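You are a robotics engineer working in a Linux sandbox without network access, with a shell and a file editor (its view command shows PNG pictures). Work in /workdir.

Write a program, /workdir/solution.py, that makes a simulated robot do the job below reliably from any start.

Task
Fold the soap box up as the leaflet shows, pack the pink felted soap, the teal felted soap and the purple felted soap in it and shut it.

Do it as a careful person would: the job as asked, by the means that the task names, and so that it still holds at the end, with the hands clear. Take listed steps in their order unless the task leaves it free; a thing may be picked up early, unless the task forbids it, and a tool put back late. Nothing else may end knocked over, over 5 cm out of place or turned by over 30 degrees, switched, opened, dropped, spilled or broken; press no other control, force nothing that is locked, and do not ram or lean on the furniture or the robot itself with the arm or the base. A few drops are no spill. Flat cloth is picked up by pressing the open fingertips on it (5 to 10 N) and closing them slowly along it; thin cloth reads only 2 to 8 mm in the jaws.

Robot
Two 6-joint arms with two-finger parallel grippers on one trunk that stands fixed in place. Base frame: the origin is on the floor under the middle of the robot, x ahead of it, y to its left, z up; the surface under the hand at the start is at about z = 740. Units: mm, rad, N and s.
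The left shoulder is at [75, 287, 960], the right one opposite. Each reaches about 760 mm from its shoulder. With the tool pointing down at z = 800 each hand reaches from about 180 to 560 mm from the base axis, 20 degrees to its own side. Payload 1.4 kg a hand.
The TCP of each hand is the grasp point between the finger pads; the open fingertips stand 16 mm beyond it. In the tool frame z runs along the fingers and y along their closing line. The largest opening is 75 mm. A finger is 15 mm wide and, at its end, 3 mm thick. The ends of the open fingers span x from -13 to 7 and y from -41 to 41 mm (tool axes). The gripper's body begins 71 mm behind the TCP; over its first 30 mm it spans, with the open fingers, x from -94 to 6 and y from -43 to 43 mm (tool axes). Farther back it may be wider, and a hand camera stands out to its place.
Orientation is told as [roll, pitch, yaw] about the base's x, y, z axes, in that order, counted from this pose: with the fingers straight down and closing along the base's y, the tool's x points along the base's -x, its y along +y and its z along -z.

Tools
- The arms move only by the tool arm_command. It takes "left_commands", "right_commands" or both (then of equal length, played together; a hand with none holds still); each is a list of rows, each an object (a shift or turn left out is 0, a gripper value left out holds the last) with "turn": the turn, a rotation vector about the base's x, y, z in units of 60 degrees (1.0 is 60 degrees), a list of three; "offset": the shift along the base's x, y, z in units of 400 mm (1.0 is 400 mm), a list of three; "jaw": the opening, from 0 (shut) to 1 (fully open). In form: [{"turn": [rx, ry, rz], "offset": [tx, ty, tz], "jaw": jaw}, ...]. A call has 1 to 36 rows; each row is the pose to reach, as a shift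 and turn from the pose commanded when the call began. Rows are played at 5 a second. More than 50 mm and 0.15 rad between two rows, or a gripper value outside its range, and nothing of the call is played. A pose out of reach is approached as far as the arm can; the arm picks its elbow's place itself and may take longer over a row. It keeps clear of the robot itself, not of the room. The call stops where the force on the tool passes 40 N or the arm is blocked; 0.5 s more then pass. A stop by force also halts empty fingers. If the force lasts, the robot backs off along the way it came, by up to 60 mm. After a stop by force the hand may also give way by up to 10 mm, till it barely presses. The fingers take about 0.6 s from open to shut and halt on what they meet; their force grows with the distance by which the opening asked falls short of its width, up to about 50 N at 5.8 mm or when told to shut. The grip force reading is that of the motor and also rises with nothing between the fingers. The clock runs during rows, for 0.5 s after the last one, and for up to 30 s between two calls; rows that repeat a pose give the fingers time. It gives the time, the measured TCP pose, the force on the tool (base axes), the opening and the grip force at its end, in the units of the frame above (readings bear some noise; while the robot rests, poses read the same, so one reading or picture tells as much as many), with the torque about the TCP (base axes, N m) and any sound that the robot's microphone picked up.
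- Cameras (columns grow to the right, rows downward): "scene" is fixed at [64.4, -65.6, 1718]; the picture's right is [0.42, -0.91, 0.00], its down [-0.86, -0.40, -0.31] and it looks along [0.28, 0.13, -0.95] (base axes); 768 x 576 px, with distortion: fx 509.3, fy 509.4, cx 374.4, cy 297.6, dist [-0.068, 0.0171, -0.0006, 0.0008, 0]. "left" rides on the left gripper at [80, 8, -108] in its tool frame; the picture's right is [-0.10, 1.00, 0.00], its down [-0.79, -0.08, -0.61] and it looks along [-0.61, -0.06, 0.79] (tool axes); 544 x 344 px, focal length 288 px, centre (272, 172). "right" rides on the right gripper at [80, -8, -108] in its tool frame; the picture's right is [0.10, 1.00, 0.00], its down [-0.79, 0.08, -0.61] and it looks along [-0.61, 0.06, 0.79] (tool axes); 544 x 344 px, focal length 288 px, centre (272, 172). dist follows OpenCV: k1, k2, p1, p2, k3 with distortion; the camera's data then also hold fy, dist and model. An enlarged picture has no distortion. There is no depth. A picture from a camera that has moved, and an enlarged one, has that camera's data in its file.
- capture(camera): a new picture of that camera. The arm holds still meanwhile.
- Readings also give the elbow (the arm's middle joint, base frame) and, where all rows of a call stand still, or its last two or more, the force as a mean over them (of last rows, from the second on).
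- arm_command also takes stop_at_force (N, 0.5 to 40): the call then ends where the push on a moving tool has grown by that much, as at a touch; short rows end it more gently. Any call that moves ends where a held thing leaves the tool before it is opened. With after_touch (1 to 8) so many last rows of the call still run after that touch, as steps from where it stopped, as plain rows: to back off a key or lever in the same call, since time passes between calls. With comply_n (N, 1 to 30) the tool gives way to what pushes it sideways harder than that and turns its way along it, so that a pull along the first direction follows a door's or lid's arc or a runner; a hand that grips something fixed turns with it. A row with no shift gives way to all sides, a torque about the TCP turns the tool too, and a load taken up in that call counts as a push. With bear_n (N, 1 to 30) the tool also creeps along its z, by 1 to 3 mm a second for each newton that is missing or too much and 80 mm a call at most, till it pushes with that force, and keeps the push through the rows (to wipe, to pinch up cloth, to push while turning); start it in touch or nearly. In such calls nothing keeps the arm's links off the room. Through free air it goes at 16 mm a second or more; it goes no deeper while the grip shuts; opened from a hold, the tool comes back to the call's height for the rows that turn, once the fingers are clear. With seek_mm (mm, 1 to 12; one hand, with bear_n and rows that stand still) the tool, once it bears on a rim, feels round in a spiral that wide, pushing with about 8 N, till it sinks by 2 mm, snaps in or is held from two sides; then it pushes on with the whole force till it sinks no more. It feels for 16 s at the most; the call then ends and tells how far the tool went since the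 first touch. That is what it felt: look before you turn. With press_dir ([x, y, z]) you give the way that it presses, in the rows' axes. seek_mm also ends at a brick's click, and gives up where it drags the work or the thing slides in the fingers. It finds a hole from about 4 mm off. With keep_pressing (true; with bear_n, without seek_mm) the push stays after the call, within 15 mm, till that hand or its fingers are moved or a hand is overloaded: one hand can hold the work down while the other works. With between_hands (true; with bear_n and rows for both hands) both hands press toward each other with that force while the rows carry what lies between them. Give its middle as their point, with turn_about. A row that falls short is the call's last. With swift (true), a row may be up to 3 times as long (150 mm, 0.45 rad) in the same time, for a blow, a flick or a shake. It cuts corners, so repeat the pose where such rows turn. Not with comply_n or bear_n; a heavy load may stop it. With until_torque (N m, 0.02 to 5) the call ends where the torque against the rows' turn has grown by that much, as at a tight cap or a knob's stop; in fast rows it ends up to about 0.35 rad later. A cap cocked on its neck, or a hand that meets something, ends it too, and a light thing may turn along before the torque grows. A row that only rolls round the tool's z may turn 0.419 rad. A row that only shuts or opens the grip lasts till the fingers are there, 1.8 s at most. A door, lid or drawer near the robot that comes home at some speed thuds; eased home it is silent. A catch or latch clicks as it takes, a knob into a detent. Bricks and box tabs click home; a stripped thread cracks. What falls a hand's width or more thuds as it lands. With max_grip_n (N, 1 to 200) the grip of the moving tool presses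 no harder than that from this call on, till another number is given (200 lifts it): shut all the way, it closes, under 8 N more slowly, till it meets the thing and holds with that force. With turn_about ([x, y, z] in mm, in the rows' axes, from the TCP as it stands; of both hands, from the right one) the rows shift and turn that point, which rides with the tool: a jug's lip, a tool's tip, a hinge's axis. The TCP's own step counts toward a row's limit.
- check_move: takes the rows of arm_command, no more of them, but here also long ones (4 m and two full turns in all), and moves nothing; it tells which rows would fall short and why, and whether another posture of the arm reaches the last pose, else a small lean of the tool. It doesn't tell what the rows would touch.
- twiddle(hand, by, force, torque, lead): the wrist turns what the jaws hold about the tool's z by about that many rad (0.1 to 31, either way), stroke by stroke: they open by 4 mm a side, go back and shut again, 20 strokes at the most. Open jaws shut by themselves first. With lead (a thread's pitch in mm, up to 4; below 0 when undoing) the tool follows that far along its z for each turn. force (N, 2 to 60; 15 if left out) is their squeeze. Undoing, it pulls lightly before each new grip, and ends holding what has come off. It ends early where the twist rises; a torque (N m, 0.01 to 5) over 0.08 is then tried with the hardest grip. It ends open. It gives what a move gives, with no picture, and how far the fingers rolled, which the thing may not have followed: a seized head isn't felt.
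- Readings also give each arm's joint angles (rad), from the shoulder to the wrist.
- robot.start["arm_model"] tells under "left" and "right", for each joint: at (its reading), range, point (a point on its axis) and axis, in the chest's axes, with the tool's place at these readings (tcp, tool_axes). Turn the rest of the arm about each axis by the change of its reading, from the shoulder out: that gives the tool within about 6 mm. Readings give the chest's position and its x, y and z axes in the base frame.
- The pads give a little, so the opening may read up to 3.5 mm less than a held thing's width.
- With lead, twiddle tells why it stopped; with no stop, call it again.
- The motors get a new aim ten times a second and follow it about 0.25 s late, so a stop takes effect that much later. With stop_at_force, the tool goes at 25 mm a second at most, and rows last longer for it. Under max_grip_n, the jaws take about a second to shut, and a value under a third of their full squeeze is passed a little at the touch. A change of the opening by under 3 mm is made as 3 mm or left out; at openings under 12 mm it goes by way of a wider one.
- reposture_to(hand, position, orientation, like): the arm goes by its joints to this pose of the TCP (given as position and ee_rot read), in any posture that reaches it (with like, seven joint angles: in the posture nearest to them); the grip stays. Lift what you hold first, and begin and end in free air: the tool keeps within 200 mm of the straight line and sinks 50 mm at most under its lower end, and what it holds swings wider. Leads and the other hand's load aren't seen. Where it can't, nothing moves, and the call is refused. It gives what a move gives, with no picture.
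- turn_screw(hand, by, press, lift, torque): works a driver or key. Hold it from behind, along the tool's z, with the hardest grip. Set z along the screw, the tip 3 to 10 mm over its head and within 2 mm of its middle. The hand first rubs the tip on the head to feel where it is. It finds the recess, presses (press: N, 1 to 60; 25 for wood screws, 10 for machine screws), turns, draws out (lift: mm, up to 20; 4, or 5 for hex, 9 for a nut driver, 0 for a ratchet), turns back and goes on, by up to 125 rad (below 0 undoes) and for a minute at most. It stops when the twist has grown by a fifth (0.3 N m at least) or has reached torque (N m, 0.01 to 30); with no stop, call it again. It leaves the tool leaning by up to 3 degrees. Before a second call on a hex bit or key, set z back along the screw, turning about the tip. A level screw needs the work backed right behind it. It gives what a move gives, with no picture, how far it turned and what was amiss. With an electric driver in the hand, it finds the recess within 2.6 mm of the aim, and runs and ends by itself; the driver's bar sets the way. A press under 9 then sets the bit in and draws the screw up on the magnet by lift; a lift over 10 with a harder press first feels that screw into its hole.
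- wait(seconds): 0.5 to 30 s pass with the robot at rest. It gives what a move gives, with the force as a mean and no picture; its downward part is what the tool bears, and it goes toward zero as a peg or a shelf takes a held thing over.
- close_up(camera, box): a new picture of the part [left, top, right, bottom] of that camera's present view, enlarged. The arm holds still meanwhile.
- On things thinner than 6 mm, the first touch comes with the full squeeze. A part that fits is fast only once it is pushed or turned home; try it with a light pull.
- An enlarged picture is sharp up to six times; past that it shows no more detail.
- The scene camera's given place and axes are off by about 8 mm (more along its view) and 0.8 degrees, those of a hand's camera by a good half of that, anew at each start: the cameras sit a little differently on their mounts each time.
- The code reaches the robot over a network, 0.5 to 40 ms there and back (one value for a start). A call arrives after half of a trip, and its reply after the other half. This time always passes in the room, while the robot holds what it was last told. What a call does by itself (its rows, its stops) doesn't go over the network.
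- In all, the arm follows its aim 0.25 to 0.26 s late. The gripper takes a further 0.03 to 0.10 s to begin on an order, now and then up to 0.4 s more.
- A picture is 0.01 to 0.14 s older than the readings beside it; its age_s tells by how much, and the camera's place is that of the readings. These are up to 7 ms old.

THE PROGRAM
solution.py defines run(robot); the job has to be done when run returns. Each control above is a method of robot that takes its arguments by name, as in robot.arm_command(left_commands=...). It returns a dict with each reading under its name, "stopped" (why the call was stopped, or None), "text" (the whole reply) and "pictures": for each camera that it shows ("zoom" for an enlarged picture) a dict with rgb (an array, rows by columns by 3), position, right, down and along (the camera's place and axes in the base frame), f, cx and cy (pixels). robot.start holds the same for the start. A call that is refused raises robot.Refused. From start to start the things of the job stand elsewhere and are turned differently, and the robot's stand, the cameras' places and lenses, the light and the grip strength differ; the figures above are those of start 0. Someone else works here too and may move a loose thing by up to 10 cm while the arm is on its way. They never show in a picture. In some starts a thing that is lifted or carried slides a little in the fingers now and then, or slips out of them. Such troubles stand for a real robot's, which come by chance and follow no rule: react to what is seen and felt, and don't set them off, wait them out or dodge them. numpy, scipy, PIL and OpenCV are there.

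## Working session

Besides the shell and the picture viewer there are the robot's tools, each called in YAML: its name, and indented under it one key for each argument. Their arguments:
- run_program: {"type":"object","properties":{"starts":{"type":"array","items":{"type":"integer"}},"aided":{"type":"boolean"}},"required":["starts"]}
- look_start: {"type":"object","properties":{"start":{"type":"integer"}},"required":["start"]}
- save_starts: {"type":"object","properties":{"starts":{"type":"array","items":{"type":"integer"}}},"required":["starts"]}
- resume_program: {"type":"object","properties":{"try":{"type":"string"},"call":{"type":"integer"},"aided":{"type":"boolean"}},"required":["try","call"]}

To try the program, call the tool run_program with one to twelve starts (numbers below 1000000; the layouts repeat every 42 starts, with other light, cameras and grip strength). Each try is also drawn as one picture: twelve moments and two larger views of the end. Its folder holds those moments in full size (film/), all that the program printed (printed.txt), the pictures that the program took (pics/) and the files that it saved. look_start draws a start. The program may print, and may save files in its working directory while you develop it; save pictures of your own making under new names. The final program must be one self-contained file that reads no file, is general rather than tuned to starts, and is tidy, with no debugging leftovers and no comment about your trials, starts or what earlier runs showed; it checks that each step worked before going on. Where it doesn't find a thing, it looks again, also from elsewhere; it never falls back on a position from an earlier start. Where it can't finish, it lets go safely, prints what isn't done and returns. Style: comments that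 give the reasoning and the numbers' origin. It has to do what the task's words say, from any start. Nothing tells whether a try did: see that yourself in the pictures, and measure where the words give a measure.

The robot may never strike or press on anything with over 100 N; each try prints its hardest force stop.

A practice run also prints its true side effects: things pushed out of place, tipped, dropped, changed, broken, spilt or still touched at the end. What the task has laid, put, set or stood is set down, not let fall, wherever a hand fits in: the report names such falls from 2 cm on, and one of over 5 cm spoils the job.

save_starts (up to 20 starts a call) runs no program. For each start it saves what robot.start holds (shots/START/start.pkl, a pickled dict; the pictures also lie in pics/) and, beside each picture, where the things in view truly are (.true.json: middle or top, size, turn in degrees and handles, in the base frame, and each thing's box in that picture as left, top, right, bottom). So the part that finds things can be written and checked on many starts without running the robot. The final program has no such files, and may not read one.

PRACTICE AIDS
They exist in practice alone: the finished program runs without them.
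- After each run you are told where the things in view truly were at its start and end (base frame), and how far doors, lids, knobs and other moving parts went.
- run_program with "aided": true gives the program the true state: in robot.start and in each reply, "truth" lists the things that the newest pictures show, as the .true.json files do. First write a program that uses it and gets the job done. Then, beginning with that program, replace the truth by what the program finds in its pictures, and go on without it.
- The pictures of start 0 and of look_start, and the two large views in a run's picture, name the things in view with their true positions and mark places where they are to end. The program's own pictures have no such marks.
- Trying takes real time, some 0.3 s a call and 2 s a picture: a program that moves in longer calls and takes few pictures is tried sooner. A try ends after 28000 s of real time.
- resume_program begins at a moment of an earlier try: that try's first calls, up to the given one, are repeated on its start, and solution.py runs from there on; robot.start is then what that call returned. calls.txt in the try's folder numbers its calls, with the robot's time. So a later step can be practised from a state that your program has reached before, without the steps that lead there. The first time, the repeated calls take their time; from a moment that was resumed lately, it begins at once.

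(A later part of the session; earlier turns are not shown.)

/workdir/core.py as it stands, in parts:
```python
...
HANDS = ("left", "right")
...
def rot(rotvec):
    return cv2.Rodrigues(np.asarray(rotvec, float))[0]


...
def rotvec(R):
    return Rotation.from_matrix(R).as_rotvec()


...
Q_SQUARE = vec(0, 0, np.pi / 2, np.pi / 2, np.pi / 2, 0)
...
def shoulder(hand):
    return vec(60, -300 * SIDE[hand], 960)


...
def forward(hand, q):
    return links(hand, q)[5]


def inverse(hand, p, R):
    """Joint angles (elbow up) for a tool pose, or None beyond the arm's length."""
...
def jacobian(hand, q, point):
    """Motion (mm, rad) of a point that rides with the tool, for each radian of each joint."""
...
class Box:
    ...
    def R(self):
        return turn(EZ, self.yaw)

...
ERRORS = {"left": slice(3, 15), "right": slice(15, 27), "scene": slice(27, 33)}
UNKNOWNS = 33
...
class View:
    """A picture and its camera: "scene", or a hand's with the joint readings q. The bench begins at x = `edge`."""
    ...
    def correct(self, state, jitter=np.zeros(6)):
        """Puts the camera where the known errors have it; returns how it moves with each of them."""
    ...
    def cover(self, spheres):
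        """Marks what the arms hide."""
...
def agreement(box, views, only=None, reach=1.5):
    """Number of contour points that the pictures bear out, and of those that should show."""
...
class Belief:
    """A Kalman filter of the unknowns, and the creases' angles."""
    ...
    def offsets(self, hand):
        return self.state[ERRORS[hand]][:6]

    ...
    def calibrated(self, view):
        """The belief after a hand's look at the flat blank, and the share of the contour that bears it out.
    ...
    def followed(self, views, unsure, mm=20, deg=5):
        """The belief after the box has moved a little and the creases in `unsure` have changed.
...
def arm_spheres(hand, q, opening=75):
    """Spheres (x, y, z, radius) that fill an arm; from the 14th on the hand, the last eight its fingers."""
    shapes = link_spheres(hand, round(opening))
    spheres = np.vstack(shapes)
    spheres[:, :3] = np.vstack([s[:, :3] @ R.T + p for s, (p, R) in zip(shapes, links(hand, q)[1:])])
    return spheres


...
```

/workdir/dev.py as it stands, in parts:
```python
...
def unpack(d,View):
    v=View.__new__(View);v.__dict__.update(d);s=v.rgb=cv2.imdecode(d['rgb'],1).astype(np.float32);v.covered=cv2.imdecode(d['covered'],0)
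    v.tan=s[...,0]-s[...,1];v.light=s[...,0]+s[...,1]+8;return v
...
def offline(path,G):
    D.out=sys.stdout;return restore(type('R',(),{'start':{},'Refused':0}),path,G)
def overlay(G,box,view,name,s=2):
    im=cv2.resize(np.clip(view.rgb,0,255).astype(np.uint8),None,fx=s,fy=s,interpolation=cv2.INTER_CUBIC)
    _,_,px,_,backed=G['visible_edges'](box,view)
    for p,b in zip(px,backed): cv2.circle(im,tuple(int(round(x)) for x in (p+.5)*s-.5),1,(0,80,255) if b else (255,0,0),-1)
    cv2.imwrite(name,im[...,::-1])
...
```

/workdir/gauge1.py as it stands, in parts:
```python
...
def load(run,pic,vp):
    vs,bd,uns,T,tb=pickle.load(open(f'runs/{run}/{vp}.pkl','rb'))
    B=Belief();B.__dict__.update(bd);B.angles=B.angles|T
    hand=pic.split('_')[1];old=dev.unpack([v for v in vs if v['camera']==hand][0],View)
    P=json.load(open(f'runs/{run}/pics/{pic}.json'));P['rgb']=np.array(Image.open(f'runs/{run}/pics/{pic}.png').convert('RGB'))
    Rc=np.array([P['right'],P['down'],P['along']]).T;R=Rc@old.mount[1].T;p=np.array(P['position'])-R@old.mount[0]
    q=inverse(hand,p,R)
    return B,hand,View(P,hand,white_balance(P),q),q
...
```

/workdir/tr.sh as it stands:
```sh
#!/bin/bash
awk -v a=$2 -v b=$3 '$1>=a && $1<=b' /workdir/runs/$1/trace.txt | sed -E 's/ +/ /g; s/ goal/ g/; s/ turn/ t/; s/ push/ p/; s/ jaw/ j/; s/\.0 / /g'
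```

```bash
cd /workdir; ./tr.sh 089_start12 100 113 | cut -c1-170; grep -n "seen" runs/089_start12/log.txt | sed -n 6,12p | cut -c1-150; ./tr.sh 089_start12 26 36 | cut -c1-170; ./tr.sh 089_start12 184 192 | cut -c1-170
```

```text
101 prise l g 71.5 30 9 off 0.9 -0.7 -0.1 t -0.1 -0 0.3 F 0 0 0 p -0.1 0.1 0.1 j 69/69 0N |6|
106 prise l g 92.2 30 1.4 off 1.4 1 -2.7 t 0.2 -0.6 0 F 0 0 -4 p -0.3 0 -3.2 j 69/68.8 0N |6|
107 prise l g 92.2 30 1.4 off 3.5 1.1 -3 t 0.3 -1.1 0 F 0 0 -4 p -0.5 0 -3 j 61/60.8 0N |5|
108 prise l g 87.7 30 1.9 off 1.6 -0.9 -5.8 t 1.1 -1.2 -1.2 F -3 0 -24 p -3.1 0.7 -22.2 j 61/60.8 0N |24|
109 prise l g 87.7 30 1.9 off 11.4 0.5 -7.8 t 1.5 -3 -0.7 F -3 0 -24 p -3.7 0.6 -21.2 j 0/0 45N |23|
110 prise l g 99.1 30.5 -6 off 3.4 -2.4 5.8 t -0.9 -0.5 0.2 F 0 0 0 p -0.1 -0 -1.4 j 12/12.2 0N |3|
111 draw_out l g 99.1 30.5 -6 off 5.8 -3.4 6.1 t -0.8 -1.1 0.1 F 0 0 0 p -0.3 0.1 -1.3 j 63/62.8 0N |1|
112 draw_out l g 122.5 26.6 55.5 off -1.5 0.5 -4.7 t 0 0.2 -0.1 F 0 0 0 p -0.1 0.2 1.2 j 63/62.8 0N |5|
19:100   seen 434 97 6   0.58 | (447 89 5) 
21:115   seen 433 97 6 far=-0  0.58 | (447 89 5) 
23:130   seen 433 98 6 far=-0  0.58 | (447 89 5) 
25:145   seen 434 98 6 far=-0  0.58 | (448 88 5) 
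27:160   seen 434 96 7 far=-1  0.58 | (447 88 5) 
28:164   seen 436 98 7   0.98 | (447 88 5) 
31:193   seen 436 98 7 top=8  0.98 | (447 89 5) top=6 inner=2
26 prise l g -71.5 -0 9 off -1.1 0.9 -0.7 t -0.1 -0.2 -0.4 F 0 0 0 p 0.1 -0.1 0.2 j 69/69 0N |4|
31 prise l g -92.2 0 1.4 off -1 -0.2 3.5 t -0.1 0.1 0.2 F 0 0 -4 p 0.7 0.1 -6.3 j 69/68.8 0N |8|
32 prise l g -92.2 0 1.4 off -3.6 -0.1 2.7 t -0.2 0.8 0.1 F 0 0 -4 p 1 0.2 -6.2 j 61/60.8 0N |10|
33 prise l g -87.7 -0 1.9 off -3.3 -1.5 -0.7 t -1.1 1.9 -0.3 F 3 0 -24 p 3 0.1 -24.1 j 61/60.8 0N |26|
34 prise l g -87.7 -0 1.9 off -5.6 -0.7 -1.3 t -1 2.4 -0.2 F 3 0 -24 p 3.2 0.1 -24.1 j 0/56.2 8N |27|
35 prise l g -78.3 -0 2.8 off 7.5 1.6 -4.3 t 0.2 -1.2 -0.5 F 3 0 -24 p 1.9 -0.6 -21.2 j 0/30.8 0N |22|
186 prise r g -17.2 -123.9 3.6 off 5.8 -4.5 6.6 t -0.7 -1 0.3 F 0 0 0 p -0.7 0.6 -1.6 j 70/70.4 0N |12|
187 draw_out r g -17.2 -123.9 3.6 off 5.5 -3.4 7.5 t -0.1 -0.8 -0 F 0 0 0 p -0.6 0.4 -1.9 j 68/67.4 0N |3|
188 back_off r g -4.7 -154.3 25.4 off 0.7 -1.2 1.8 t -0 0 0 F 0 0 0 p -0.1 0.1 -0.4 j 68/67.4 0N |2|
189 draw_out r g -4.7 -154.3 25.4 off 0.5 -1 1.8 t 0 0.1 0 F 0 0 0 p -0.1 0.1 -0.4 j 75/75 0N |2|
```

```bash
cd /workdir && head -12 runs/089_start12/log.txt | cut -c1-150; sed -n '/^class Belief/,/^def [a-z_]*(.*):$/p' src/b_see.py
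```

```text
STEP 0 finding the blank
 edge 252.0 0.8 [668. 124.] -2
6   seen 442 88 4   0.99 | (430 87 3) 
 calibrate left 87.3 [ 0.   1.8  0.2  1.4  3.5 -0.1] [430.9  91.2] False
 calibrate left 88.6 [-0.9  2.1 -1.6  6.2  2.5 -1. ] [419.7  96. ] False
 calibrate left 93.3 [-1.2  3.  -3.2  7.4  2.2 -2. ] [424.   95.8] False
 calibrate right 89.0 [ 1.3  0.3 -0.3  0.1  0.8 -0.2] [424.2  95. ] False
 calibrate right 89.6 [ 1.6  0.1  0.5 -0.7  1.6  0.1] [423.2  92.6] False
 calibrate right 86.0 [ 1.4  0.7 -0.5 -0.2  1.5 -0.4] [424.6  95. ] False
 edge 232.0 0.8 [648. 120.] -2
KEEP s0 call 22 cpu 4
25   seen 424 94 4   0.75 | (430 87 3) 
class Belief:
    """A Kalman filter of the unknowns, and the creases' angles."""

    def __init__(self):
        arm = np.r_[np.radians([1, 1.5, 2, 2.5, 2, 2.5]), 4.5, 3.5, 4.5, np.radians([0.5] * 3)]
        self.state = np.zeros(UNKNOWNS)
        self.cov = np.diag(np.r_[10, 10, 0.05, arm, arm, [9] * 3, np.radians([0.9] * 3)] ** 2)
        self.angles = dict.fromkeys(NAMES[1:], 0.0)

    @property
    def box(self):
        return Box(self.state[:2], np.degrees(self.state[2]), self.angles)

    def put(self, box):
        self.state[:3], self.angles = [*box.xy, np.radians(box.yaw)], dict(box.angles)

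    def copy(self):
        other = Belief()
        other.state, other.cov, other.angles = self.state.copy(), self.cov.copy(), dict(self.angles)
        return other

    def loosen(self, mm, deg):
        """The box may have moved by about this much."""
        self.cov[:3, :3] += np.diag(vec(mm, mm, np.radians(deg)) ** 2)

    def offsets(self, hand):
        return self.state[ERRORS[hand]][:6]

    def learn_mount(self, view, tips):
        """The fingertips' pixels tell how the camera really sits on the hand."""
        part = np.arange(UNKNOWNS)[ERRORS[view.camera]][6:]

        def pixels(state):
            view.correct(state)
            p, R = forward(view.camera, view.q + state[ERRORS[view.camera]][:6])
            return view.project(vec([6, -39, 15.3], [6, 39, 15.3]) @ R.T + p).ravel()

        J = np.zeros((4, UNKNOWNS))
        start = self.state.copy()
        for _ in range(3):
            now = pixels(self.state)
            for i in part:
                J[:, i] = (pixels(self.state + np.eye(UNKNOWNS)[i] * 1e-3) - now) / 1e-3
            gain = self.cov @ J.T @ np.linalg.inv(J @ self.cov @ J.T + np.eye(4) * 0.5 ** 2)
            self.state = start + gain @ (tips.ravel() - now + J @ (self.state - start))
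        self.cov -= gain @ J @ self.cov

    def fitted(self, views, folds=None, reaches=(10, 6, 4, 3, 3), jitter=1.0, only=None, guess=0):
        """The belief after fitting the card's contour in the views.

        `folds` tells for some creases by how many degrees they may be off. Each view may be off by
        a further `jitter` mm and 0.15 degrees as many times: the play that joint offsets leave.
        """
        folds = folds or {}
        first = UNKNOWNS + len(folds)
        size = first + 6 * len(views)
        prior = np.zeros((size, size))
        prior[:UNKNOWNS, :UNKNOWNS] = np.linalg.inv(self.cov)
        play = np.tile(np.repeat([jitter, np.radians(0.15) * jitter], 3), len(views))
        prior[UNKNOWNS:, UNKNOWNS:] = np.diag(np.r_[np.radians(list(folds.values())), play] ** -2)
        change, new = np.zeros(size), self.copy()
        change[:UNKNOWNS] = guess
        new.state += guess
        for reach in reaches:
            box = new.box
            placed = box.placed()
            J, shifts, trust = [], [], []
            for i, view in enumerate(views):
                own = slice(first + 6 * i, first + 6 * i + 6)
                moves = view.correct(new.state, change[own])
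                panel, x, px, normal, shift, backed = match_edges(box, view, reach, only)
                g = np.stack([((view.project(x + e) - px) * normal).sum(1) for e in (EX, EY, EZ)], 1)
                rows = np.zeros((len(x), size))
                rows[:, :2], rows[:, 2] = g[:, :2], np.cross(x - placed["base"][1], g)[:, 2]
                for j, name in enumerate(folds):
                    R, t = placed[name]
                    pivot, axis = R @ [*PANELS[name][1], CARD / 2] + t, R @ [*PANELS[name][2], 0]
                    rows[:, UNKNOWNS + j] = np.cross(x - pivot, g) @ axis * MOVES_WITH[name][panel]
                rows[:, own] = -np.c_[g, np.cross(x - view.p, g)]
                rows[:, ERRORS[view.camera]] = rows[:, own] @ moves
                J.append(rows)
                shifts.append(shift)
                # Neighbouring points err together: each counts as good to 1.5 px, card on card to 3 px.
                trust.append(np.where(backed, 3.0, 1.5) ** -2)
            J, shifts, trust = np.vstack(J), np.concatenate(shifts), np.concatenate(trust)
            step = np.zeros(size)
            for scale in np.geomspace(reach, max(reach / 6, 1), 8):
                weight = trust / (1 + ((shifts - J @ step) / scale) ** 2) ** 2
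                information = J.T @ (J * weight[:, None]) + prior
                step = np.linalg.solve(information, J.T @ (weight * shifts) - prior @ change)
            change += step
            new.state = self.state + change[:UNKNOWNS]
            for name, angle in zip(folds, change[UNKNOWNS:first]):
                new.angles[name] = self.angles[name] + np.degrees(angle)
        for i, view in enumerate(views):
            view.correct(new.state, change[first + 6 * i:first + 6 * i + 6])
        new.cov = np.linalg.inv(information)[:UNKNOWNS, :UNKNOWNS]
        return new

    def calibrated(self, view):
        """The belief after a hand's look at the flat blank, and the share of the contour that bears it out.

        At first such a picture may be 40 px off, so the fit starts from the best of many draws of the arm's errors.
        """
        grid = vec(*itertools.product(range(-170, 171, 9), range(-225, 371, 9), [CARD]))
        card = np.any([inside(PANELS[name][3], grid) for name in NAMES], 0)
        x, part = self.box.world(grid), ERRORS[view.camera]
        cardness = np.clip(view.tan / view.light / 0.03, -1, 1)

        def overlap(guess):
            view.correct(self.state + guess)
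            px = view.project(x)
            seen = view.shows(px) & (x[:, 0] > view.edge)
            return (view.sample(cardness, px[seen]) * np.where(card[seen], 1, -1)).sum() / (seen.sum() + 20)

        guesses = np.zeros((500, UNKNOWNS))
        guesses[1:, part] = np.random.default_rng(0).multivariate_normal(np.zeros(12), 2 * self.cov[part, part], 499)
        fits = []
        for guess in sorted(guesses, key=overlap)[-4:]:
            new = self.fitted([view], reaches=(14, 10, 6, 4, 3, 3), guess=guess)
            found, total = agreement(new.box, [view])
            fits.append((found / (total + 10), new))
        return max(fits, key=lambda fit: fit[0])[::-1]

    def shifted_to_fit(self, views, only, mm, deg):
        """The belief with the box at the best of a grid of places, judged by the panels `only`."""
        steps = [np.linspace(-k, k, n) for k, n in ((mm, 25), (mm, 25), (np.radians(deg), 11))]
        grid = np.array(list(itertools.product(*steps)))
        score, box = -2 * ((grid / grid.max(0)) ** 2).sum(1), self.box
        for view in views:
            view.correct(self.state)
            _, x, px, normal, backed = visible_edges(box, view, only)
            if len(x):
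                g = np.stack([((view.project(x + e) - px) * normal).sum(1) for e in (EX, EY, EZ)], 1)
                shift = grid @ np.c_[g[:, :2], np.cross(x - box.world([0, 0, 0]), g)[:, 2]].T
                reach = int(min(abs(shift).max(), 70)) + 1
                strength = maximum_filter1d(np.minimum(edge_strength(view, px, normal, backed, reach)[1], 0.6), 9)
                k = np.clip(np.rint(2 * (shift + reach)).astype(int), 0, 4 * reach)
                score += strength[np.arange(len(x)), k] @ np.where(backed, 0.4, 1)
        new = self.copy()
        new.state[:3] += grid[score.argmax()]
        return new

    def best_angles(self, views, names, candidates):
        """Of the candidates for a crease and those that hang on it, the angles that the views bear out best."""
        def merit(angles):
            found, total = agreement(self.box.changed(angles), views, MOVES_WITH[names[0]], 2.0)
            return found - 0.3 * total

        for view in views:
            view.correct(self.state)
        return max((dict(zip(names, np.atleast_1d(row))) for row in candidates), key=merit)

    def followed(self, views, unsure, mm=20, deg=5):
        """The belief after the box has moved a little and the creases in `unsure` have changed.

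        Its keys are tuples of creases, its values the angles that they may have now.
        """
        changed = [name for names in unsure for name in names]
        still = ~np.any([MOVES_WITH[name] for name in changed] + [np.zeros(len(NAMES), bool)], 0)
        new = self.shifted_to_fit(views, still, mm, deg)
        new.loosen(mm / 3, deg / 3)
        if unsure:
            rough = new.fitted(views, reaches=(6, 4, 3), only=still)
            for names, candidates in unsure.items():
                rough.angles |= rough.best_angles(views, names, candidates)
            new.state[:3], new.angles = rough.state[:3], rough.angles
        return new.fitted(views, dict.fromkeys(changed, 4), reaches=(6, 4, 3, 3))
```

```bash
cd /workdir && cat > t.py <<'E'
import sys,pickle,core,dev,cv2,numpy as np
G=vars(core)
run,n=sys.argv[1],int(sys.argv[2])
views,bd,unsure,T,tb=pickle.load(open(f'runs/{run}/v{n:04d}.pkl','rb'))
views=[dev.unpack(v,core.View) for v in views]
b=core.Belief();b.__dict__.update(bd)
new=b.followed(views,unsure,20,5)
for v in views: v.correct(new.state);print(core.agreement(new.box,[v]))
print(np.degrees(new.offsets('left')),np.degrees(b.offsets('left')))
dev.overlay(G,new.box,views[-1],'o.png',2)
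E
python3 t.py 089_start12 100
```

```text
(np.float64(305.505948926983), np.float64(336.2))
(np.float64(16.657480174658996), np.float64(229.0))
[-1.4  2.9 -2.7  7.4  2.1 -0.9] [-1.4  2.9 -2.7  7.4  2.1 -0.8]
```

View /workdir/o.png

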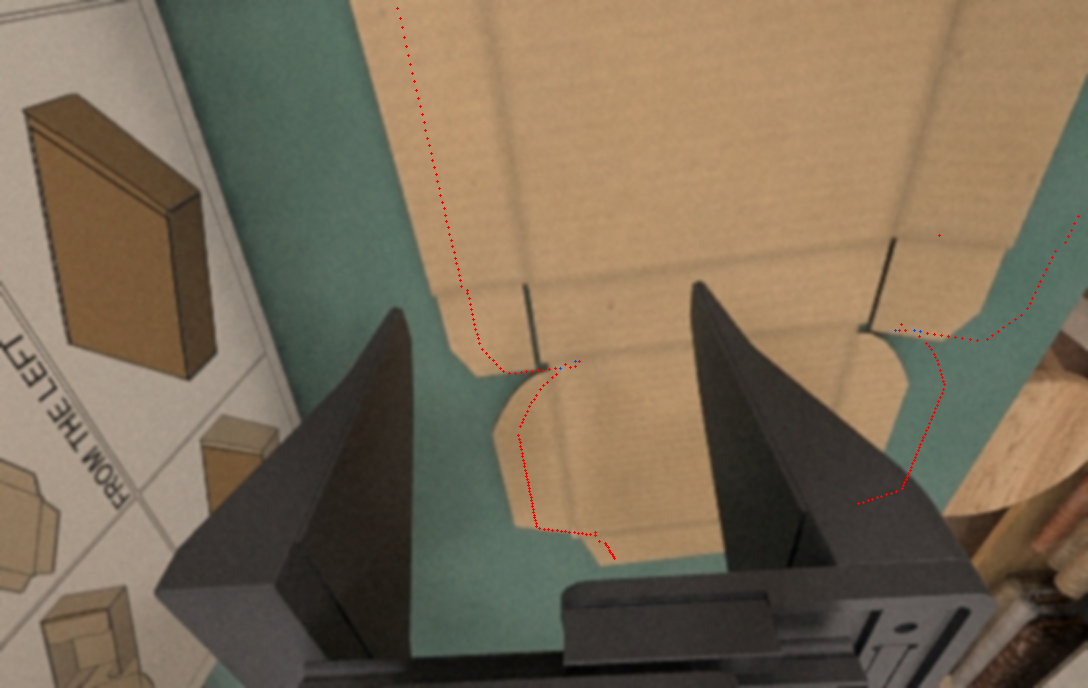

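```bash
cd /workdir && cat gauge2.py; sed -n '/^class View/,/^def /p' src/b_see.py | head -120; ls runs/089_start12/pics | head -30 | tr '\n' ' '
```

```text
import sys,json,pickle,glob,time
from core import *
import dev
from PIL import Image
I=[];J=[]
for run in sys.argv[1:]:
    s=run.split('start')[1]
    vf=sorted(glob.glob(f'runs/{run}/v*.pkl'))[0]
    vs,bd,uns,T,tb=pickle.load(open(vf,'rb'))
    B=Belief();B.__dict__.update(bd);vs=[dev.unpack(x,View) for x in vs]
    B=B.followed(vs,{},30,6)
    st=pickle.load(open(f'shots/{s}/start.pkl','rb'))
    print(run,B.box.xy,tb['centre'],vs[0].edge,100*white_balance([View(st['pictures']['scene'],'scene',1,0)]),100*pickle.load(open(f'runs/{run}/s0.pkl','rb')) if 0 else '')
    for h in HANDS:
        q0=np.array(st[h+'_joint angles'])[[0,1,3,4,5,6]]
        v0=View(st['pictures'][h],h,np.ones(3),0,q0);V=[];seen_=[]
        for f in sorted(glob.glob(f'runs/{run}/pics/*_{h}.json'))[1:]:
            P=json.load(open(f));P['rgb']=np.array(Image.open(f[:-4]+'png').convert('RGB'))
            if any(np.linalg.norm(np.subtract(P['position'],x))<8 for x in seen_): continue
            seen_.append(P['position'])
            if len(seen_)>3: break
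            Rc=np.array([P['right'],P['down'],P['along']]).T;R=Rc@v0.mount[1].T;p=np.array(P['position'])-R@v0.mount[0]
            V.append(View(P,h,1,vs[0].edge,inverse(h,p,R)))
        if not V: continue
        g=white_balance(V);tips=finger_tips(V);B.learn_mount(V[0],tips)
        for v in V: v.balance(g);v.correct(B.state);v.cover(arm_spheres(h,v.q+B.offsets(h)))
        im=np.clip(V[0].rgb,0,255).astype(np.uint8).copy()
        for p in tips: cv2.circle(im,tuple(int(round(x)) for x in p),2,(255,0,0),-1)
        J.append(im[95:175,140:410,::-1]);M=[]
        for v in V:
            B,m=B.calibrated(v);M.append(m*100)
        print(' ',h[0],np.array(M),np.degrees(B.offsets(h)),B.box.xy,B.state[ERRORS[h]][6:9],np.degrees(B.state[ERRORS[h]][9:]))
while len(J)%4: J.append(J[0]*0)
cv2.imwrite('tmp/a.png',np.vstack([np.hstack(J[i:i+4]) for i in range(0,len(J),4)]))
class View:
    """A picture and its camera: "scene", or a hand's with the joint readings q. The bench begins at x = `edge`."""

    def __init__(self, picture, camera, gains, edge, q=None, flex=0):
        self.camera, self.q = camera, None if q is None else q + flex
        self.raw, self.edge, self.arms = np.asarray(picture["rgb"], np.float32), edge, None
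        self.covered = np.zeros(self.raw.shape[:2], np.uint8)
        self.focal = vec(picture["f"], picture.get("fy", picture["f"]))
        self.centre = vec(picture["cx"], picture["cy"])
        self.dist = picture.get("dist")
        u, _, vt = np.linalg.svd(np.array([picture["right"], picture["down"], picture["along"]], float).T)
        self.p, self.R = vec(*picture["position"]), u @ vt
        p, R = (np.zeros(3), np.eye(3)) if q is None else forward(camera, q)
        self.mount = R.T @ (self.p - p), R.T @ self.R
        self.balance(gains)

    def balance(self, gains):
        rgb = (self.raw * gains).astype(np.float32)
        # Where red alone is burnt out, it is at least as strong as on card.
        burnt = (self.raw[..., 0] > 250) & (self.raw[..., 1] < 235)
        rgb[burnt, 0] = np.maximum(rgb[burnt, 0], 1.18 * rgb[burnt, 1])
        self.rgb = gaussian_filter(rgb, (0.7, 0.7, 0))
        # Red less green is above zero on card and below on the table, in light and in shade.
        self.tan = self.rgb[..., 0] - self.rgb[..., 1]
        self.light = self.rgb[..., 0] + self.rgb[..., 1] + 8

    def correct(self, state, jitter=np.zeros(6)):
        """Puts the camera where the known errors have it; returns how it moves with each of them."""
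        errors = state[ERRORS[self.camera]]
        p, R = (np.zeros(3), np.eye(3)) if self.q is None else forward(self.camera, self.q + errors[:6])
        self.p = p + R @ (self.mount[0] + errors[-6:-3]) + jitter[:3]
        self.R = rot(jitter[3:]) @ R @ rot(errors[-3:]) @ self.mount[1]
        on_mount = np.kron(np.eye(2), R)
        return on_mount if self.q is None else np.c_[jacobian(self.camera, self.q, self.p), on_mount]

    def project(self, x):
        c = (x - self.p) @ self.R
        n = c[..., :2] / np.maximum(c[..., 2:], 10)
        if self.dist is not None:
            k1, k2, p1, p2, k3 = self.dist
            a, b = n[..., 0], n[..., 1]
            r = np.minimum(a * a + b * b, 1.5)
            gain = 1 + k1 * r + k2 * r * r + k3 * r ** 3
            n = np.stack([a * gain + 2 * p1 * a * b + p2 * (r + 2 * a * a),
                          b * gain + p1 * (r + 2 * b * b) + 2 * p2 * a * b], -1)
        return self.centre + self.focal * n

    def sample(self, image, px):
        return map_coordinates(image, [px[..., 1], px[..., 0]], float, order=1, cval=np.nan)

    def cover(self, spheres):
        """Marks what the arms hide."""
        self.covered[:], self.arms = 0, spheres
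        # The gripper's body fills the foot of a hand's picture.
        self.covered[280:] = self.q is not None
        depths = (spheres[:, :3] - self.p) @ self.R[:, 2]
        for px, radius, depth in zip(self.project(spheres[:, :3]), spheres[:, 3], depths):
            if depth > radius + 35 and abs(px).max() < 3000:
                cv2.circle(self.covered, (int(px[0]), int(px[1])), int(self.focal[0] * radius / depth), 1, -1)

    def shows(self, px):
        return self.sample(self.covered, px) < 0.5


def visible_edges(box, view, only=None):
000_left.json 000_left.png 000_right.json 000_right.png 000_scene.json 000_scene.png 006_scene.json 006_scene.png 007_zoom.json 007_zoom.png 009_left.json 009_left.png 012_left.json 012_left.png 014_left.json 014_left.png 019_right.json 019_right.png 021_right.json 021_right.png 024_right.json 024_right.png 027_zoom.json 027_zoom.png 028_scene.json 028_scene.png 030_zoom.json 030_zoom.png 031_left.json 031_left.png 
```

```bash
cd /workdir && cat > t.py <<'E'
import sys,json,pickle,glob,time
from core import *
import dev,core
from PIL import Image
run,h=sys.argv[1],sys.argv[2];s=run.split('start')[1]
rig=dev.offline(run+'/s0',vars(core))
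st=pickle.load(open(f'shots/{s}/start.pkl','rb'))
q0=np.array(st[h+'_joint angles'])[[0,1,3,4,5,6]]
v0=View(st['pictures'][h],h,np.ones(3),0,q0);V=[];seen_=[]
vs,bd,uns,T0,tb0=pickle.load(open(sorted(glob.glob(f'runs/{run}/v*.pkl'))[0],'rb'))
for f in sorted(glob.glob(f'runs/{run}/pics/*_{h}.json'))[1:4]:
    P=json.load(open(f));P['rgb']=np.array(Image.open(f[:-4]+'png').convert('RGB'))
    Rc=np.array([P['right'],P['down'],P['along']]).T;R=Rc@v0.mount[1].T;p=np.array(P['position'])-R@v0.mount[0]
    v=View(P,h,rig.gains[h],rig.edge,inverse(h,p,R));v.correct(rig.belief.state);v.cover(arm_spheres(h,v.q+rig.belief.offsets(h)));V.append((f[-12:],v,T0,tb0))
for f in sorted(glob.glob(f'runs/{run}/v*.pkl')):
    vs,bd,uns,T,tb=pickle.load(open(f,'rb'))
    for x in vs:
        if x['camera']==h and not any(abs(x['q']-w[1].q).max()<0.1 for w in V): V.append((f[-9:],dev.unpack(x,View),T,tb))
print('mount',rig.belief.state[ERRORS[h]][6:9],np.degrees(rig.belief.state[ERRORS[h]][9:]))
for f,v,T,tb in V:
    B=Belief();B.state[:]=rig.belief.state;B.angles|=T;B.state[:3]=[*tb['centre'][:2],np.radians(tb['yaw'])]
    B.cov[:3,:3]=np.diag([.3,.3,.005])**2;i=np.arange(UNKNOWNS)[ERRORS[h]];B.cov[i[6:],i[6:]]*=1e-4;B.state[i[:6]]*=0.5
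    B.cov[i[:6],i[:6]]=np.radians(3)**2
    B,m=B.calibrated(v);o=B.offsets(h)
    p0,R0=forward(h,v.q);p1,R1=forward(h,v.q+o)
    print(f,'%.2f'%m,'q',np.degrees(v.q).round(),'off',np.degrees(o),'sum %.1f'%np.degrees(o[1:4].sum()),'dp',p1-p0)
E
python3 t.py 089_start12 left
```

```text
mount [ 5.8  1.3 -0.1] [ 0.1 -0.4  0.4]
09_left.json 0.88 q [ 12.  20. 116.  26.  54. 107.] off [ 0.3  4.1 -3.9  5.5  2.7 -0.9] sum 5.7 dp [  0.3   3.1 -19.9]
12_left.json 0.88 q [31. 37. 80. 71. 93.  1.] off [-0.6  5.2 -6.9  8.7  2.5 -1.4] sum 7.0 dp [-0.5 14.5  3.6]
14_left.json 0.94 q [  40.   52.   57.   77.  117. -106.] off [-0.8  4.8 -7.   9.3  2.1 -2.1] sum 7.1 dp [-1.3 15.2 -2.4]
v0025.pkl 0.83 q [ 45.  22. 105.  45.  90. -41.] off [-2.2  5.6 -5.9  8.   2.4 -3.3] sum 7.6 dp [10.  21.5 -6.4]
v0100.pkl 0.86 q [ 16.  51.  54.  69.  87. 111.] off [ 0.3  4.2 -6.   9.6  1.9 -0.6] sum 7.7 dp [-19.4   8.8 -11.6]
v0280.pkl 0.93 q [-10.  -2. 134.  37.  87.  87.] off [ 3.5  6.  -4.7  5.8  2.4  2.9] sum 7.1 dp [ -3.6 -10.5 -10.8]
v0335.pkl 0.84 q [  2.  42.  71.  62.  87. -82.] off [ 0.6  3.8 -5.5  8.6  2.  -0. ] sum 6.9 dp [-14.9   1.7  -3.1]
v0359.pkl 0.93 q [-17.  31.  91.  52.  85. -11.] off [ 2.5  3.6 -3.5  5.5  1.6  1.1] sum 5.6 dp [ -6.4 -14.5  -6.6]
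```

```bash
cd /workdir && cat > e.py <<'E'
import pickle,json,glob
from core import *
for s in (0,7,12,34,19,29,100,101,102,103):
    st=pickle.load(open(f'shots/{s}/start.pkl','rb'))
    o=[]
    for h in HANDS:
        q=np.array(st[h+'_joint angles'])[[0,1,3,4,5,6]]
        o+=[(forward(h,q)[0]-st[h+'_position']).round(1)]
    print(s,st['chest position'],np.array(st['chest axes'])[0],*o,st['arm_model']['left']['joints'][0]['point'] if 'joints' in st['arm_model']['left'] else list(st['arm_model']['left'])[:3])
E
python3 e.py; grep -n "\"position\"" -A4 runs/089_start12/pics/012_left.json | tr -d '\n '; python3 - <<'E'
import json
for f in ('shots/12/pics/000_scene.true.json',):
    for t in json.load(open('/workdir/'+f)):
        if t['name']=='soap box': print(t)
E
```

```text
0 [0.0, 0.1, 960.0] [ 1. -0.  0.] [-0.6 -0.   0.3] [-0.4 -0.3  0.1] ['at', 'range', 'point']
7 [-0.1, 0.0, 959.8] [ 1. -0.  0.] [0.  0.  0.3] [0.7 0.3 0.3] ['at', 'range', 'point']
12 [0.1, -0.2, 960.0] [ 1. -0.  0.] [-0.4  0.5 -0.2] [-0.1 -0.2  0. ] ['at', 'range', 'point']
34 [-0.0, -0.0, 959.9] [ 1. -0.  0.] [-0.1  0.5 -0.4] [0.5 0.1 0.1] ['at', 'range', 'point']
19 [-0.1, -0.1, 960.0] [ 1. -0.  0.] [0.2 0.4 0. ] [-0.1  0.1 -0. ] ['at', 'range', 'point']
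29 [0.1, 0.1, 959.9] [ 1. -0.  0.] [ 0.  -0.  -0.1] [ 0.2 -0.1  0.2] ['at', 'range', 'point']
100 [-0.1, 0.0, 959.9] [1. 0. 0.] [-0.3  0.  -0.5] [-0.1 -0.1  0.2] ['at', 'range', 'point']
101 [0.1, -0.1, 959.9] [ 1. -0.  0.] [ 0.2  0.2 -0.1] [-0.1  0.5  0.3] ['at', 'range', 'point']
102 [0.1, -0.0, 960.0] [ 1. -0.  0.] [-0.2  0.3  0.2] [0.1 0.4 0.2] ['at', 'range', 'point']
103 [-0.0, -0.1, 960.1] [ 1. -0.  0.] [ 0.2 -0.1  0.1] [-0.1  0.3 -0.1] ['at', 'range', 'point']
1:{"position":[308.4,159.4,999.3],"right":[0.5896,0.8066,0.0425],"down":[0.6845,-0.5269,0.5038],"along":[0.4288,-0.2679,-0.8627],"f":288.5,"cx":272.0,"cy":172.0,"age_s":0.03}Traceback (most recent call last):
  File "<stdin>", line 4, in <module>
TypeError: string indices must be integers, not 'str'
```

```bash
cd /workdir && (python3 t.py 089_start34 left & python3 t.py 089_start19 left > /tmp/o19; wait; cat /tmp/o19; python3 t.py 086_start7 left | head -12 & python3 t.py 086_start7 right > /tmp/o7; wait; cat /tmp/o7) | cut -c1-130
```

```text
mount [-2.7  0.4  5. ] [ 0.3 -0.   0.2]
10_left.json 0.90 q [ 18.  12. 118.  41.  70. 102.] off [-1.7  1.3 -0.7  1.9 -1.7 -0.7] sum 2.5 dp [-0.7  6.2 -2.6]
12_left.json 0.82 q [ 17.  20. 107.  61.  80.   1.] off [-1.   2.  -2.2  2.5 -1.4  0. ] sum 2.4 dp [0.4 0.5 1.3]
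15_left.json 0.90 q [  43.   10.  124.   35.  121. -101.] off [-1.7  2.2 -1.1  1.6 -1.2 -0.8] sum 2.7 dp [  1.4   8.  -10.4]
v0025.pkl 0.90 q [ 46.  12. 117.  46.  94. -36.] off [-2.1  1.8 -1.2  2.3 -1.2 -0.9] sum 3.0 dp [ 0.9  9.7 -3.8]
v0105.pkl 0.91 q [38. 59. 41. 79. 94. 47.] off [-0.9  1.9 -1.5  2.  -0.3 -0.4] sum 2.4 dp [-0.1  8.9 -7.6]
v0189.pkl 0.86 q [ -3. -10. 140.  43.  92. -83.] off [ 0.1  2.4 -1.3  1.4 -1.7  1. ] sum 2.5 dp [-2.  -5.7 -4.9]
v0218.pkl 0.90 q [-19.  35.  84.  61.  92.  81.] off [ 0.   1.7 -2.7  3.2 -2.3  0.1] sum 2.2 dp [ 0.7 -7.2  1.3]
v0248.pkl 0.84 q [ -7.  32.  90.  58.  91. -87.] off [-0.5  1.9 -2.7  3.1 -1.9 -0. ] sum 2.2 dp [-1.1 -2.4 -2.2]
v0278.pkl 0.91 q [-30.  22. 104.  51.  89. -21.] off [ 0.1  1.5 -1.   1.5 -2.8  0.1] sum 2.0 dp [ 2.  -8.9 -3.6]
mount [-1.3 -5.8 -1.7] [ 0.2 -0.4  0.2]
09_left.json 0.41 q [ 18.   9. 124.  31.  77. 107.] off [ 0.2  0.6 -0.3  0.7  1.6 -0.4] sum 1.0 dp [-0.7  3.6 -5. ]
12_left.json 0.85 q [ 32.  27.  97.  66. 106.  -2.] off [-0.1  1.2 -1.3  1.1  1.3  0. ] sum 1.0 dp [3.2 3.2 0.6]
14_left.json 0.79 q [  14.   12.  118.   37.   94. -101.] off [ 0.7  0.   0.6 -0.   1.3  0.3] sum 0.6 dp [-3.2  0.5 -1.8]
v0037.pkl 0.79 q [ 14.   4. 128.  44.  89.  97.] off [ 0.4  0.7 -0.6  1.   1.   0.1] sum 1.1 dp [-1.4  1.2 -1.7]
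v0067.pkl 0.89 q [ 22.  54.  51.  76.  88. -75.] off [-0.4  1.  -1.5  1.3  1.1 -0.4] sum 0.8 dp [ 1.9  6.4 -0.2]
v0143.pkl 0.90 q [ 22.  51.  57.  73.  88. -76.] off [-0.5  0.2 -0.3  0.7  1.1 -0.5] sum 0.7 dp [1.  8.1 0.4]
v0173.pkl 0.87 q [38. 44. 71. 66. 92. 29.] off [ 0.1  0.3  0.3  0.5  2.  -0.4] sum 1.1 dp [-0.2  6.9 -3.1]
v0257.pkl 0.92 q [-30.  16. 114.  47.  87.  52.] off [ 1.4  0.9 -0.8  1.8  0.7  1. ] sum 1.8 dp [-0.7 -7.3 -1.4]
v0313.pkl 0.86 q [  -6.   49.   61.   72.   89. -105.] off [ 0.3  0.5 -0.8  1.   0.5 -0.1] sum 0.7 dp [-1.  -0.8 -0.1]
v0391.pkl 0.90 q [-26.  46.  67.  67.  86. -34.] off [ 0.8  0.6 -0.1  0.5  0.  -0.4] sum 1.0 dp [ 0.4 -6.  -3.6]
mount [ 4.2 -0.2 -1.1] [ 0.2 -0.4 -0.2]
09_left.json 0.91 q [ 22.  35.  83.  52.  77. 101.] off [ 0.1 -1.1  1.3 -1.2  1.3  1.3] sum -0.9 dp [1.2 2.2 1.2]
12_left.json 0.90 q [21. 37. 80. 65. 87.  2.] off [ 1.  -0.8  1.3 -1.7  1.7  2.3] sum -1.2 dp [-0.1 -3.5 -1. ]
14_left.json 0.90 q [  35.   47.   67.   65.  120. -101.] off [ 0.7 -0.4  0.9 -1.1  1.7  2.2] sum -0.6 dp [-1.2 -1.5  2.9]
v0027.pkl 0.87 q [ 34.  36.  83.  60.  91. -26.] off [ 0.5 -0.7  1.  -1.3  1.6  2. ] sum -0.9 dp [ 0.2 -0.5  0.3]
v0107.pkl 0.90 q [ 33.  40.  77.  57.  88. -27.] off [ 0.5 -0.4  0.7 -1.2  1.8  2.3] sum -0.8 dp [ 0.7 -1.  -0.2]
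v0159.pkl 0.90 q [ 31.  32.  89.  45.  84. -28.] off [ 0.4 -0.9  1.3 -1.3  1.7  1.5] sum -0.8 dp [-0.5  1.2  0.6]
v0184.pkl 0.89 q [ 32.  50.  59.  73.  88. -28.] off [ 0.5 -0.7  1.3 -1.3  1.5  1.5] sum -0.8 dp [-0.  -0.9  0.2]
v0202.pkl 0.75 q [ 16.  15. 118.  43.  74. 100.] off [ 0.9 -1.   0.7 -0.8  1.8  2.7] sum -1.2 dp [ 1.8 -0.5  0.8]
v0222.pkl 0.86 q [ 23.  21. 105.  55.  88. 107.] off [ 0.8 -1.   1.2 -1.6  1.6  2.4] sum -1.4 dp [ 2.2 -0.6 -0. ]
v0236.pkl 0.88 q [ 7. 63. 36. 84. 81. 95.] off [ 0.5  0.2  0.  -0.6  1.8  2. ] sum -0.4 dp [ 3.   0.4 -3.8]
v0259.pkl 0.86 q [ 36.  25.  99.  57.  88. -55.] off [ 0.3 -0.5  0.7 -1.1  1.5  1. ] sum -0.8 dp [1.9 1.4 0.5]
mount [-2.3 -0.9 -2.8] [-0.3 -0.9 -0.5]
9_right.json 0.75 q [  52.   52.   60.   45.  115. -108.] off [ 1.8 -0.5  0.1 -2.7  0.9  0.3] sum -3.1 dp [-6.3 18.9 10.5]
1_right.json 0.88 q [ 55.  50.  68.  41. 122. -85.] off [ 2.  -0.8  0.9 -3.2  1.2  0.5] sum -3.1 dp [-7.7 17.4  8. ]
4_right.json 0.82 q [45. 52. 62. 45. 81. 97.] off [ 1.1 -1.4  1.2 -3.3  0.1 -1.1] sum -3.5 dp [-2.9 12.2 11.4]
v0390.pkl 0.78 q [  32.   57.   52.   54.   86. -112.] off [ 0.5 -1.6  2.  -3.5 -1.1 -0. ] sum -3.1 dp [ 2.6 11.3  9.1]
v0410.pkl 0.76 q [  32.   51.   62.   50.   87. -112.] off [ 1.9 -4.5  7.2 -7.7  0.9  0.4] sum -5.0 dp [-4.9 15.3 12.4]
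v0413.pkl 0.85 q [ 30.  58.  52.  41.  80. -85.] off [ 1.4 -4.7  9.  -9.4  1.2 -0.3] sum -5.1 dp [-2.6 12.2 10.7]
v0455.pkl 0.87 q [23. 56. 52. 56. 83. 92.] off [ 0.7  0.2  0.6 -3.   0.2 -0.6] sum -2.1 dp [ 4.4  8.8 -2.4]
v0478.pkl 0.92 q [40. 31. 92. 54. 83. 77.] off [ 1.9 -0.8 -0.9 -1.6 -0.2  0.9] sum -3.3 dp [-0.2 17.9  9.9]
v0585.pkl 0.93 q [39. 61. 37. 73. 98. 45.] off [ 0.3  0.  -0.4 -2.9 -1.3 -1.4] sum -3.2 dp [ 6.1 12.9  2.1]
```

```bash
cd /workdir && python3 - <<'E'
s=open('t.py').read()
s=s.replace("for f,v,T,tb in V:\n","DATA=[]\nfor f,v,T,tb in V:\n")
s=s[:s.index("    print(f,'%.2f'")]+"""    if m>0.78: DATA.append((v.q,p1,R1,B.cov[i[:6]][:,i[:6]],o))
pickle.dump(DATA,open(f'tmp/cal_{run}_{h}.pkl','wb'))
"""
s=s.replace("print('mount'","#print('mount'")
open('calx.py','w').write(s)
E
(for a in "089_start12 left" "089_start34 left" "089_start19 left" "088_start29 left"; do python3 calx.py $a; done) & (for a in "086_start7 left" "086_start7 right" "086_start0 left" "086_start14 left" "086_start18 left"; do python3 calx.py $a; done); wait
cat > t.py <<'E'
import pickle,glob
from core import *
from scipy.optimize import least_squares
for f in sorted(glob.glob('tmp/cal_*.pkl')):
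    h=f[:-4].split('_')[-1];D=pickle.load(open(f,'rb'));print(f,len(D))
    def res(x,mode):
        out=[]
        for q,p,R,C,o in D:
            qq=q+x[:6]
            if 'g' in mode: qq=qq+x[18:24]*(q-Q_SQUARE)
            p1,R1=forward(h,qq)
            if 't' in mode: Rb=rot([*x[15:17],0]);p1=Rb@(p1-shoulder(h))+shoulder(h);R1=Rb@R1
            if 'b' in mode: p1=p1+x[12:15]
            p1=p1+R1@x[6:9];R1=R1@rot(x[9:12])
            J=jacobian(h,q+o,p);W=np.linalg.cholesky(np.linalg.inv(J@C@J.T+np.diag([.5,.5,.5,.002,.002,.002])**2))
            out+=list(W.T@np.r_[p1-p,rotvec(R1@R.T)])
        return np.r_[out,x[:6]/.06,x[6:9]/2,x[9:12]/.008,x[12:15]/30,x[15:18]/.03,x[18:]/.05]
    for mode in ('','b','bt','g'):
        r=least_squares(res,np.zeros(24),args=(mode,));x=r.x
        print('  %2s chi %.1f'%(mode,(r.fun[:-24]**2).mean()**.5),np.degrees(x[:6]).round(1),x[12:15].round() if 'b' in mode else '',np.degrees(x[15:17]).round(1) if 't' in mode else '',(100*x[18:]).round(1) if 'g' in mode else '')
E
python3 t.py
```

```text
tmp/cal_086_start0_left.pkl 8
     chi 0.8 [-1.1  0.5 -0.8  2.1  0.6  2.1]   
   b chi 0.7 [-0.7 -0.4 -0.4  2.7  0.6  2.5] [ 5. -1. -6.]  
  bt chi 0.5 [-0.6  0.2 -0.5  2.6 -0.3  2.5] [ 5.  0. -7.] [ 0.6 -1. ] 
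   g chi 0.6 [-0.4  1.4 -0.1  0.6  0.6  1.9]   [-1.8 -3.3 -2.3 -2.6  0.4 -0.3]
tmp/cal_086_start14_left.pkl 10
     chi 0.8 [-1.   1.2 -1.3  2.  -0.7 -1.8]   
   b chi 0.6 [-0.4  0.4 -0.6  2.3 -0.7 -1.2] [ 5.  2. -4.]  
  bt chi 0.5 [-0.4  1.4 -0.9  2.5 -1.3 -1.2] [ 5.  3. -5.] [ 0.1 -1.2] 
   g chi 0.6 [-0.2  1.7 -1.3  1.8 -0.6 -1.7]   [-2.2 -0.9 -0.1 -0.4 -0.9  0.3]
tmp/cal_086_start18_left.pkl 11
     chi 0.8 [-0.5  0.5 -0.5  0.9  0.1  2.4]   
   b chi 0.6 [-0.  -0.1  1.7 -0.7  0.   2.8] [6. 1. 4.]  
  bt chi 0.6 [-0.   0.5  1.5 -0.4 -0.5  2.8] [6. 1. 2.] [ 0.3 -0.8] 
   g chi 0.6 [-0.1  0.7 -0.2  0.1  0.1  2.4]   [-2.  -1.3 -1.  -1.6 -0.5  0.1]
tmp/cal_086_start7_left.pkl 18
     chi 0.8 [ 0.5 -0.5  1.3 -1.7  1.6  1.6]   
   b chi 0.7 [ 0.2  0.3  0.8 -2.   1.5  1.4] [-4. -1.  4.]  
  bt chi 0.7 [ 0.2  1.   0.7 -2.   1.4  1.4] [-4. -1.  3.] [-0.1 -0.8] 
   g chi 0.6 [ 0.6 -1.   1.6 -2.1  1.6  1.7]   [-0.4  0.3 -0.9 -0.5 -0.4 -0. ]
tmp/cal_086_start7_right.pkl 6
     chi 1.5 [ 1.1 -1.2  2.7 -5.6  0.  -0.8]   
   b chi 1.0 [-0.1  2.3 -0.2 -6.2 -0.2 -1.6] [-18.   2.  20.]  
  bt chi 1.0 [-0.1  3.1 -0.3 -6.1  0.2 -1.8] [-17.   2.  19.] [ 1.  -0.2] 
   g chi 1.3 [ 1.  -2.   3.2 -6.2 -0.  -0.7]   [ 0.3 -0.4 -2.4 -0.7 -1.3 -0.1]
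tmp/cal_088_start29_left.pkl 7
     chi 1.1 [ 0.2  0.4 -0.1 -0.1  0.8  0.2]   
   b chi 0.9 [ 0.4  0.2  1.9 -1.8  0.9  0.4] [ 5. -1.  8.]  
  bt chi 0.6 [ 0.1  0.8  1.  -0.7  0.3  0.1] [ 2. -2.  2.] [ 0.2 -1.1] 
   g chi 0.8 [ 0.6  0.4 -0.3 -0.3  0.8  0.3]   [-1.5 -0.2 -0.6 -1.7 -1.2  0.1]
tmp/cal_089_start12_left.pkl 8
     chi 3.7 [ 0.3  4.6 -7.1  9.7  2.1 -0.6]   
   b chi 2.1 [ 0.1 -0.8 -5.3 13.5  1.9 -0.9] [ 18.  -5. -35.]  
  bt chi 1.7 [-0.3  0.5 -5.4 13.5  1.1 -1.3] [ 17.  -7. -36.] [ 0.5 -1.6] 
   g chi 2.3 [ 1.3  7.5 -5.7  8.8  2.1 -0.5]   [-5.8 -6.8 -2.1  4.  -0.3  0.6]
tmp/cal_089_start19_left.pkl 9
     chi 1.6 [ 0.4  0.6 -0.6  1.1  0.9 -0.1]   
   b chi 1.0 [-0.  -0.4  2.3 -0.5  0.9 -0.3] [ 9. -3.  5.]  
  bt chi 0.8 [-0.1  1.1  1.2  0.2  0.9 -0.5] [ 6. -4.  1.] [-0.1 -1.4] 
   g chi 1.0 [ 0.6  1.6 -1.   0.5  1.  -0.1]   [-2.5 -1.7 -1.1 -1.9  2.1 -0. ]
tmp/cal_089_start34_left.pkl 9
     chi 2.3 [-1.   1.5 -2.2  3.5 -1.6 -0. ]   
   b chi 1.2 [-0.6 -0.5  0.7  2.6 -1.7  0.1] [13.  1. -4.]  
  bt chi 0.7 [-0.7  0.9  0.5  2.3 -2.1 -0. ] [10. -0. -4.] [ 0.3 -1.3] 
   g chi 1.5 [-0.7  2.7 -2.3  2.7 -1.8 -0. ]   [-3.  -2.2 -0.5 -0.7  0.3  0.1]
```

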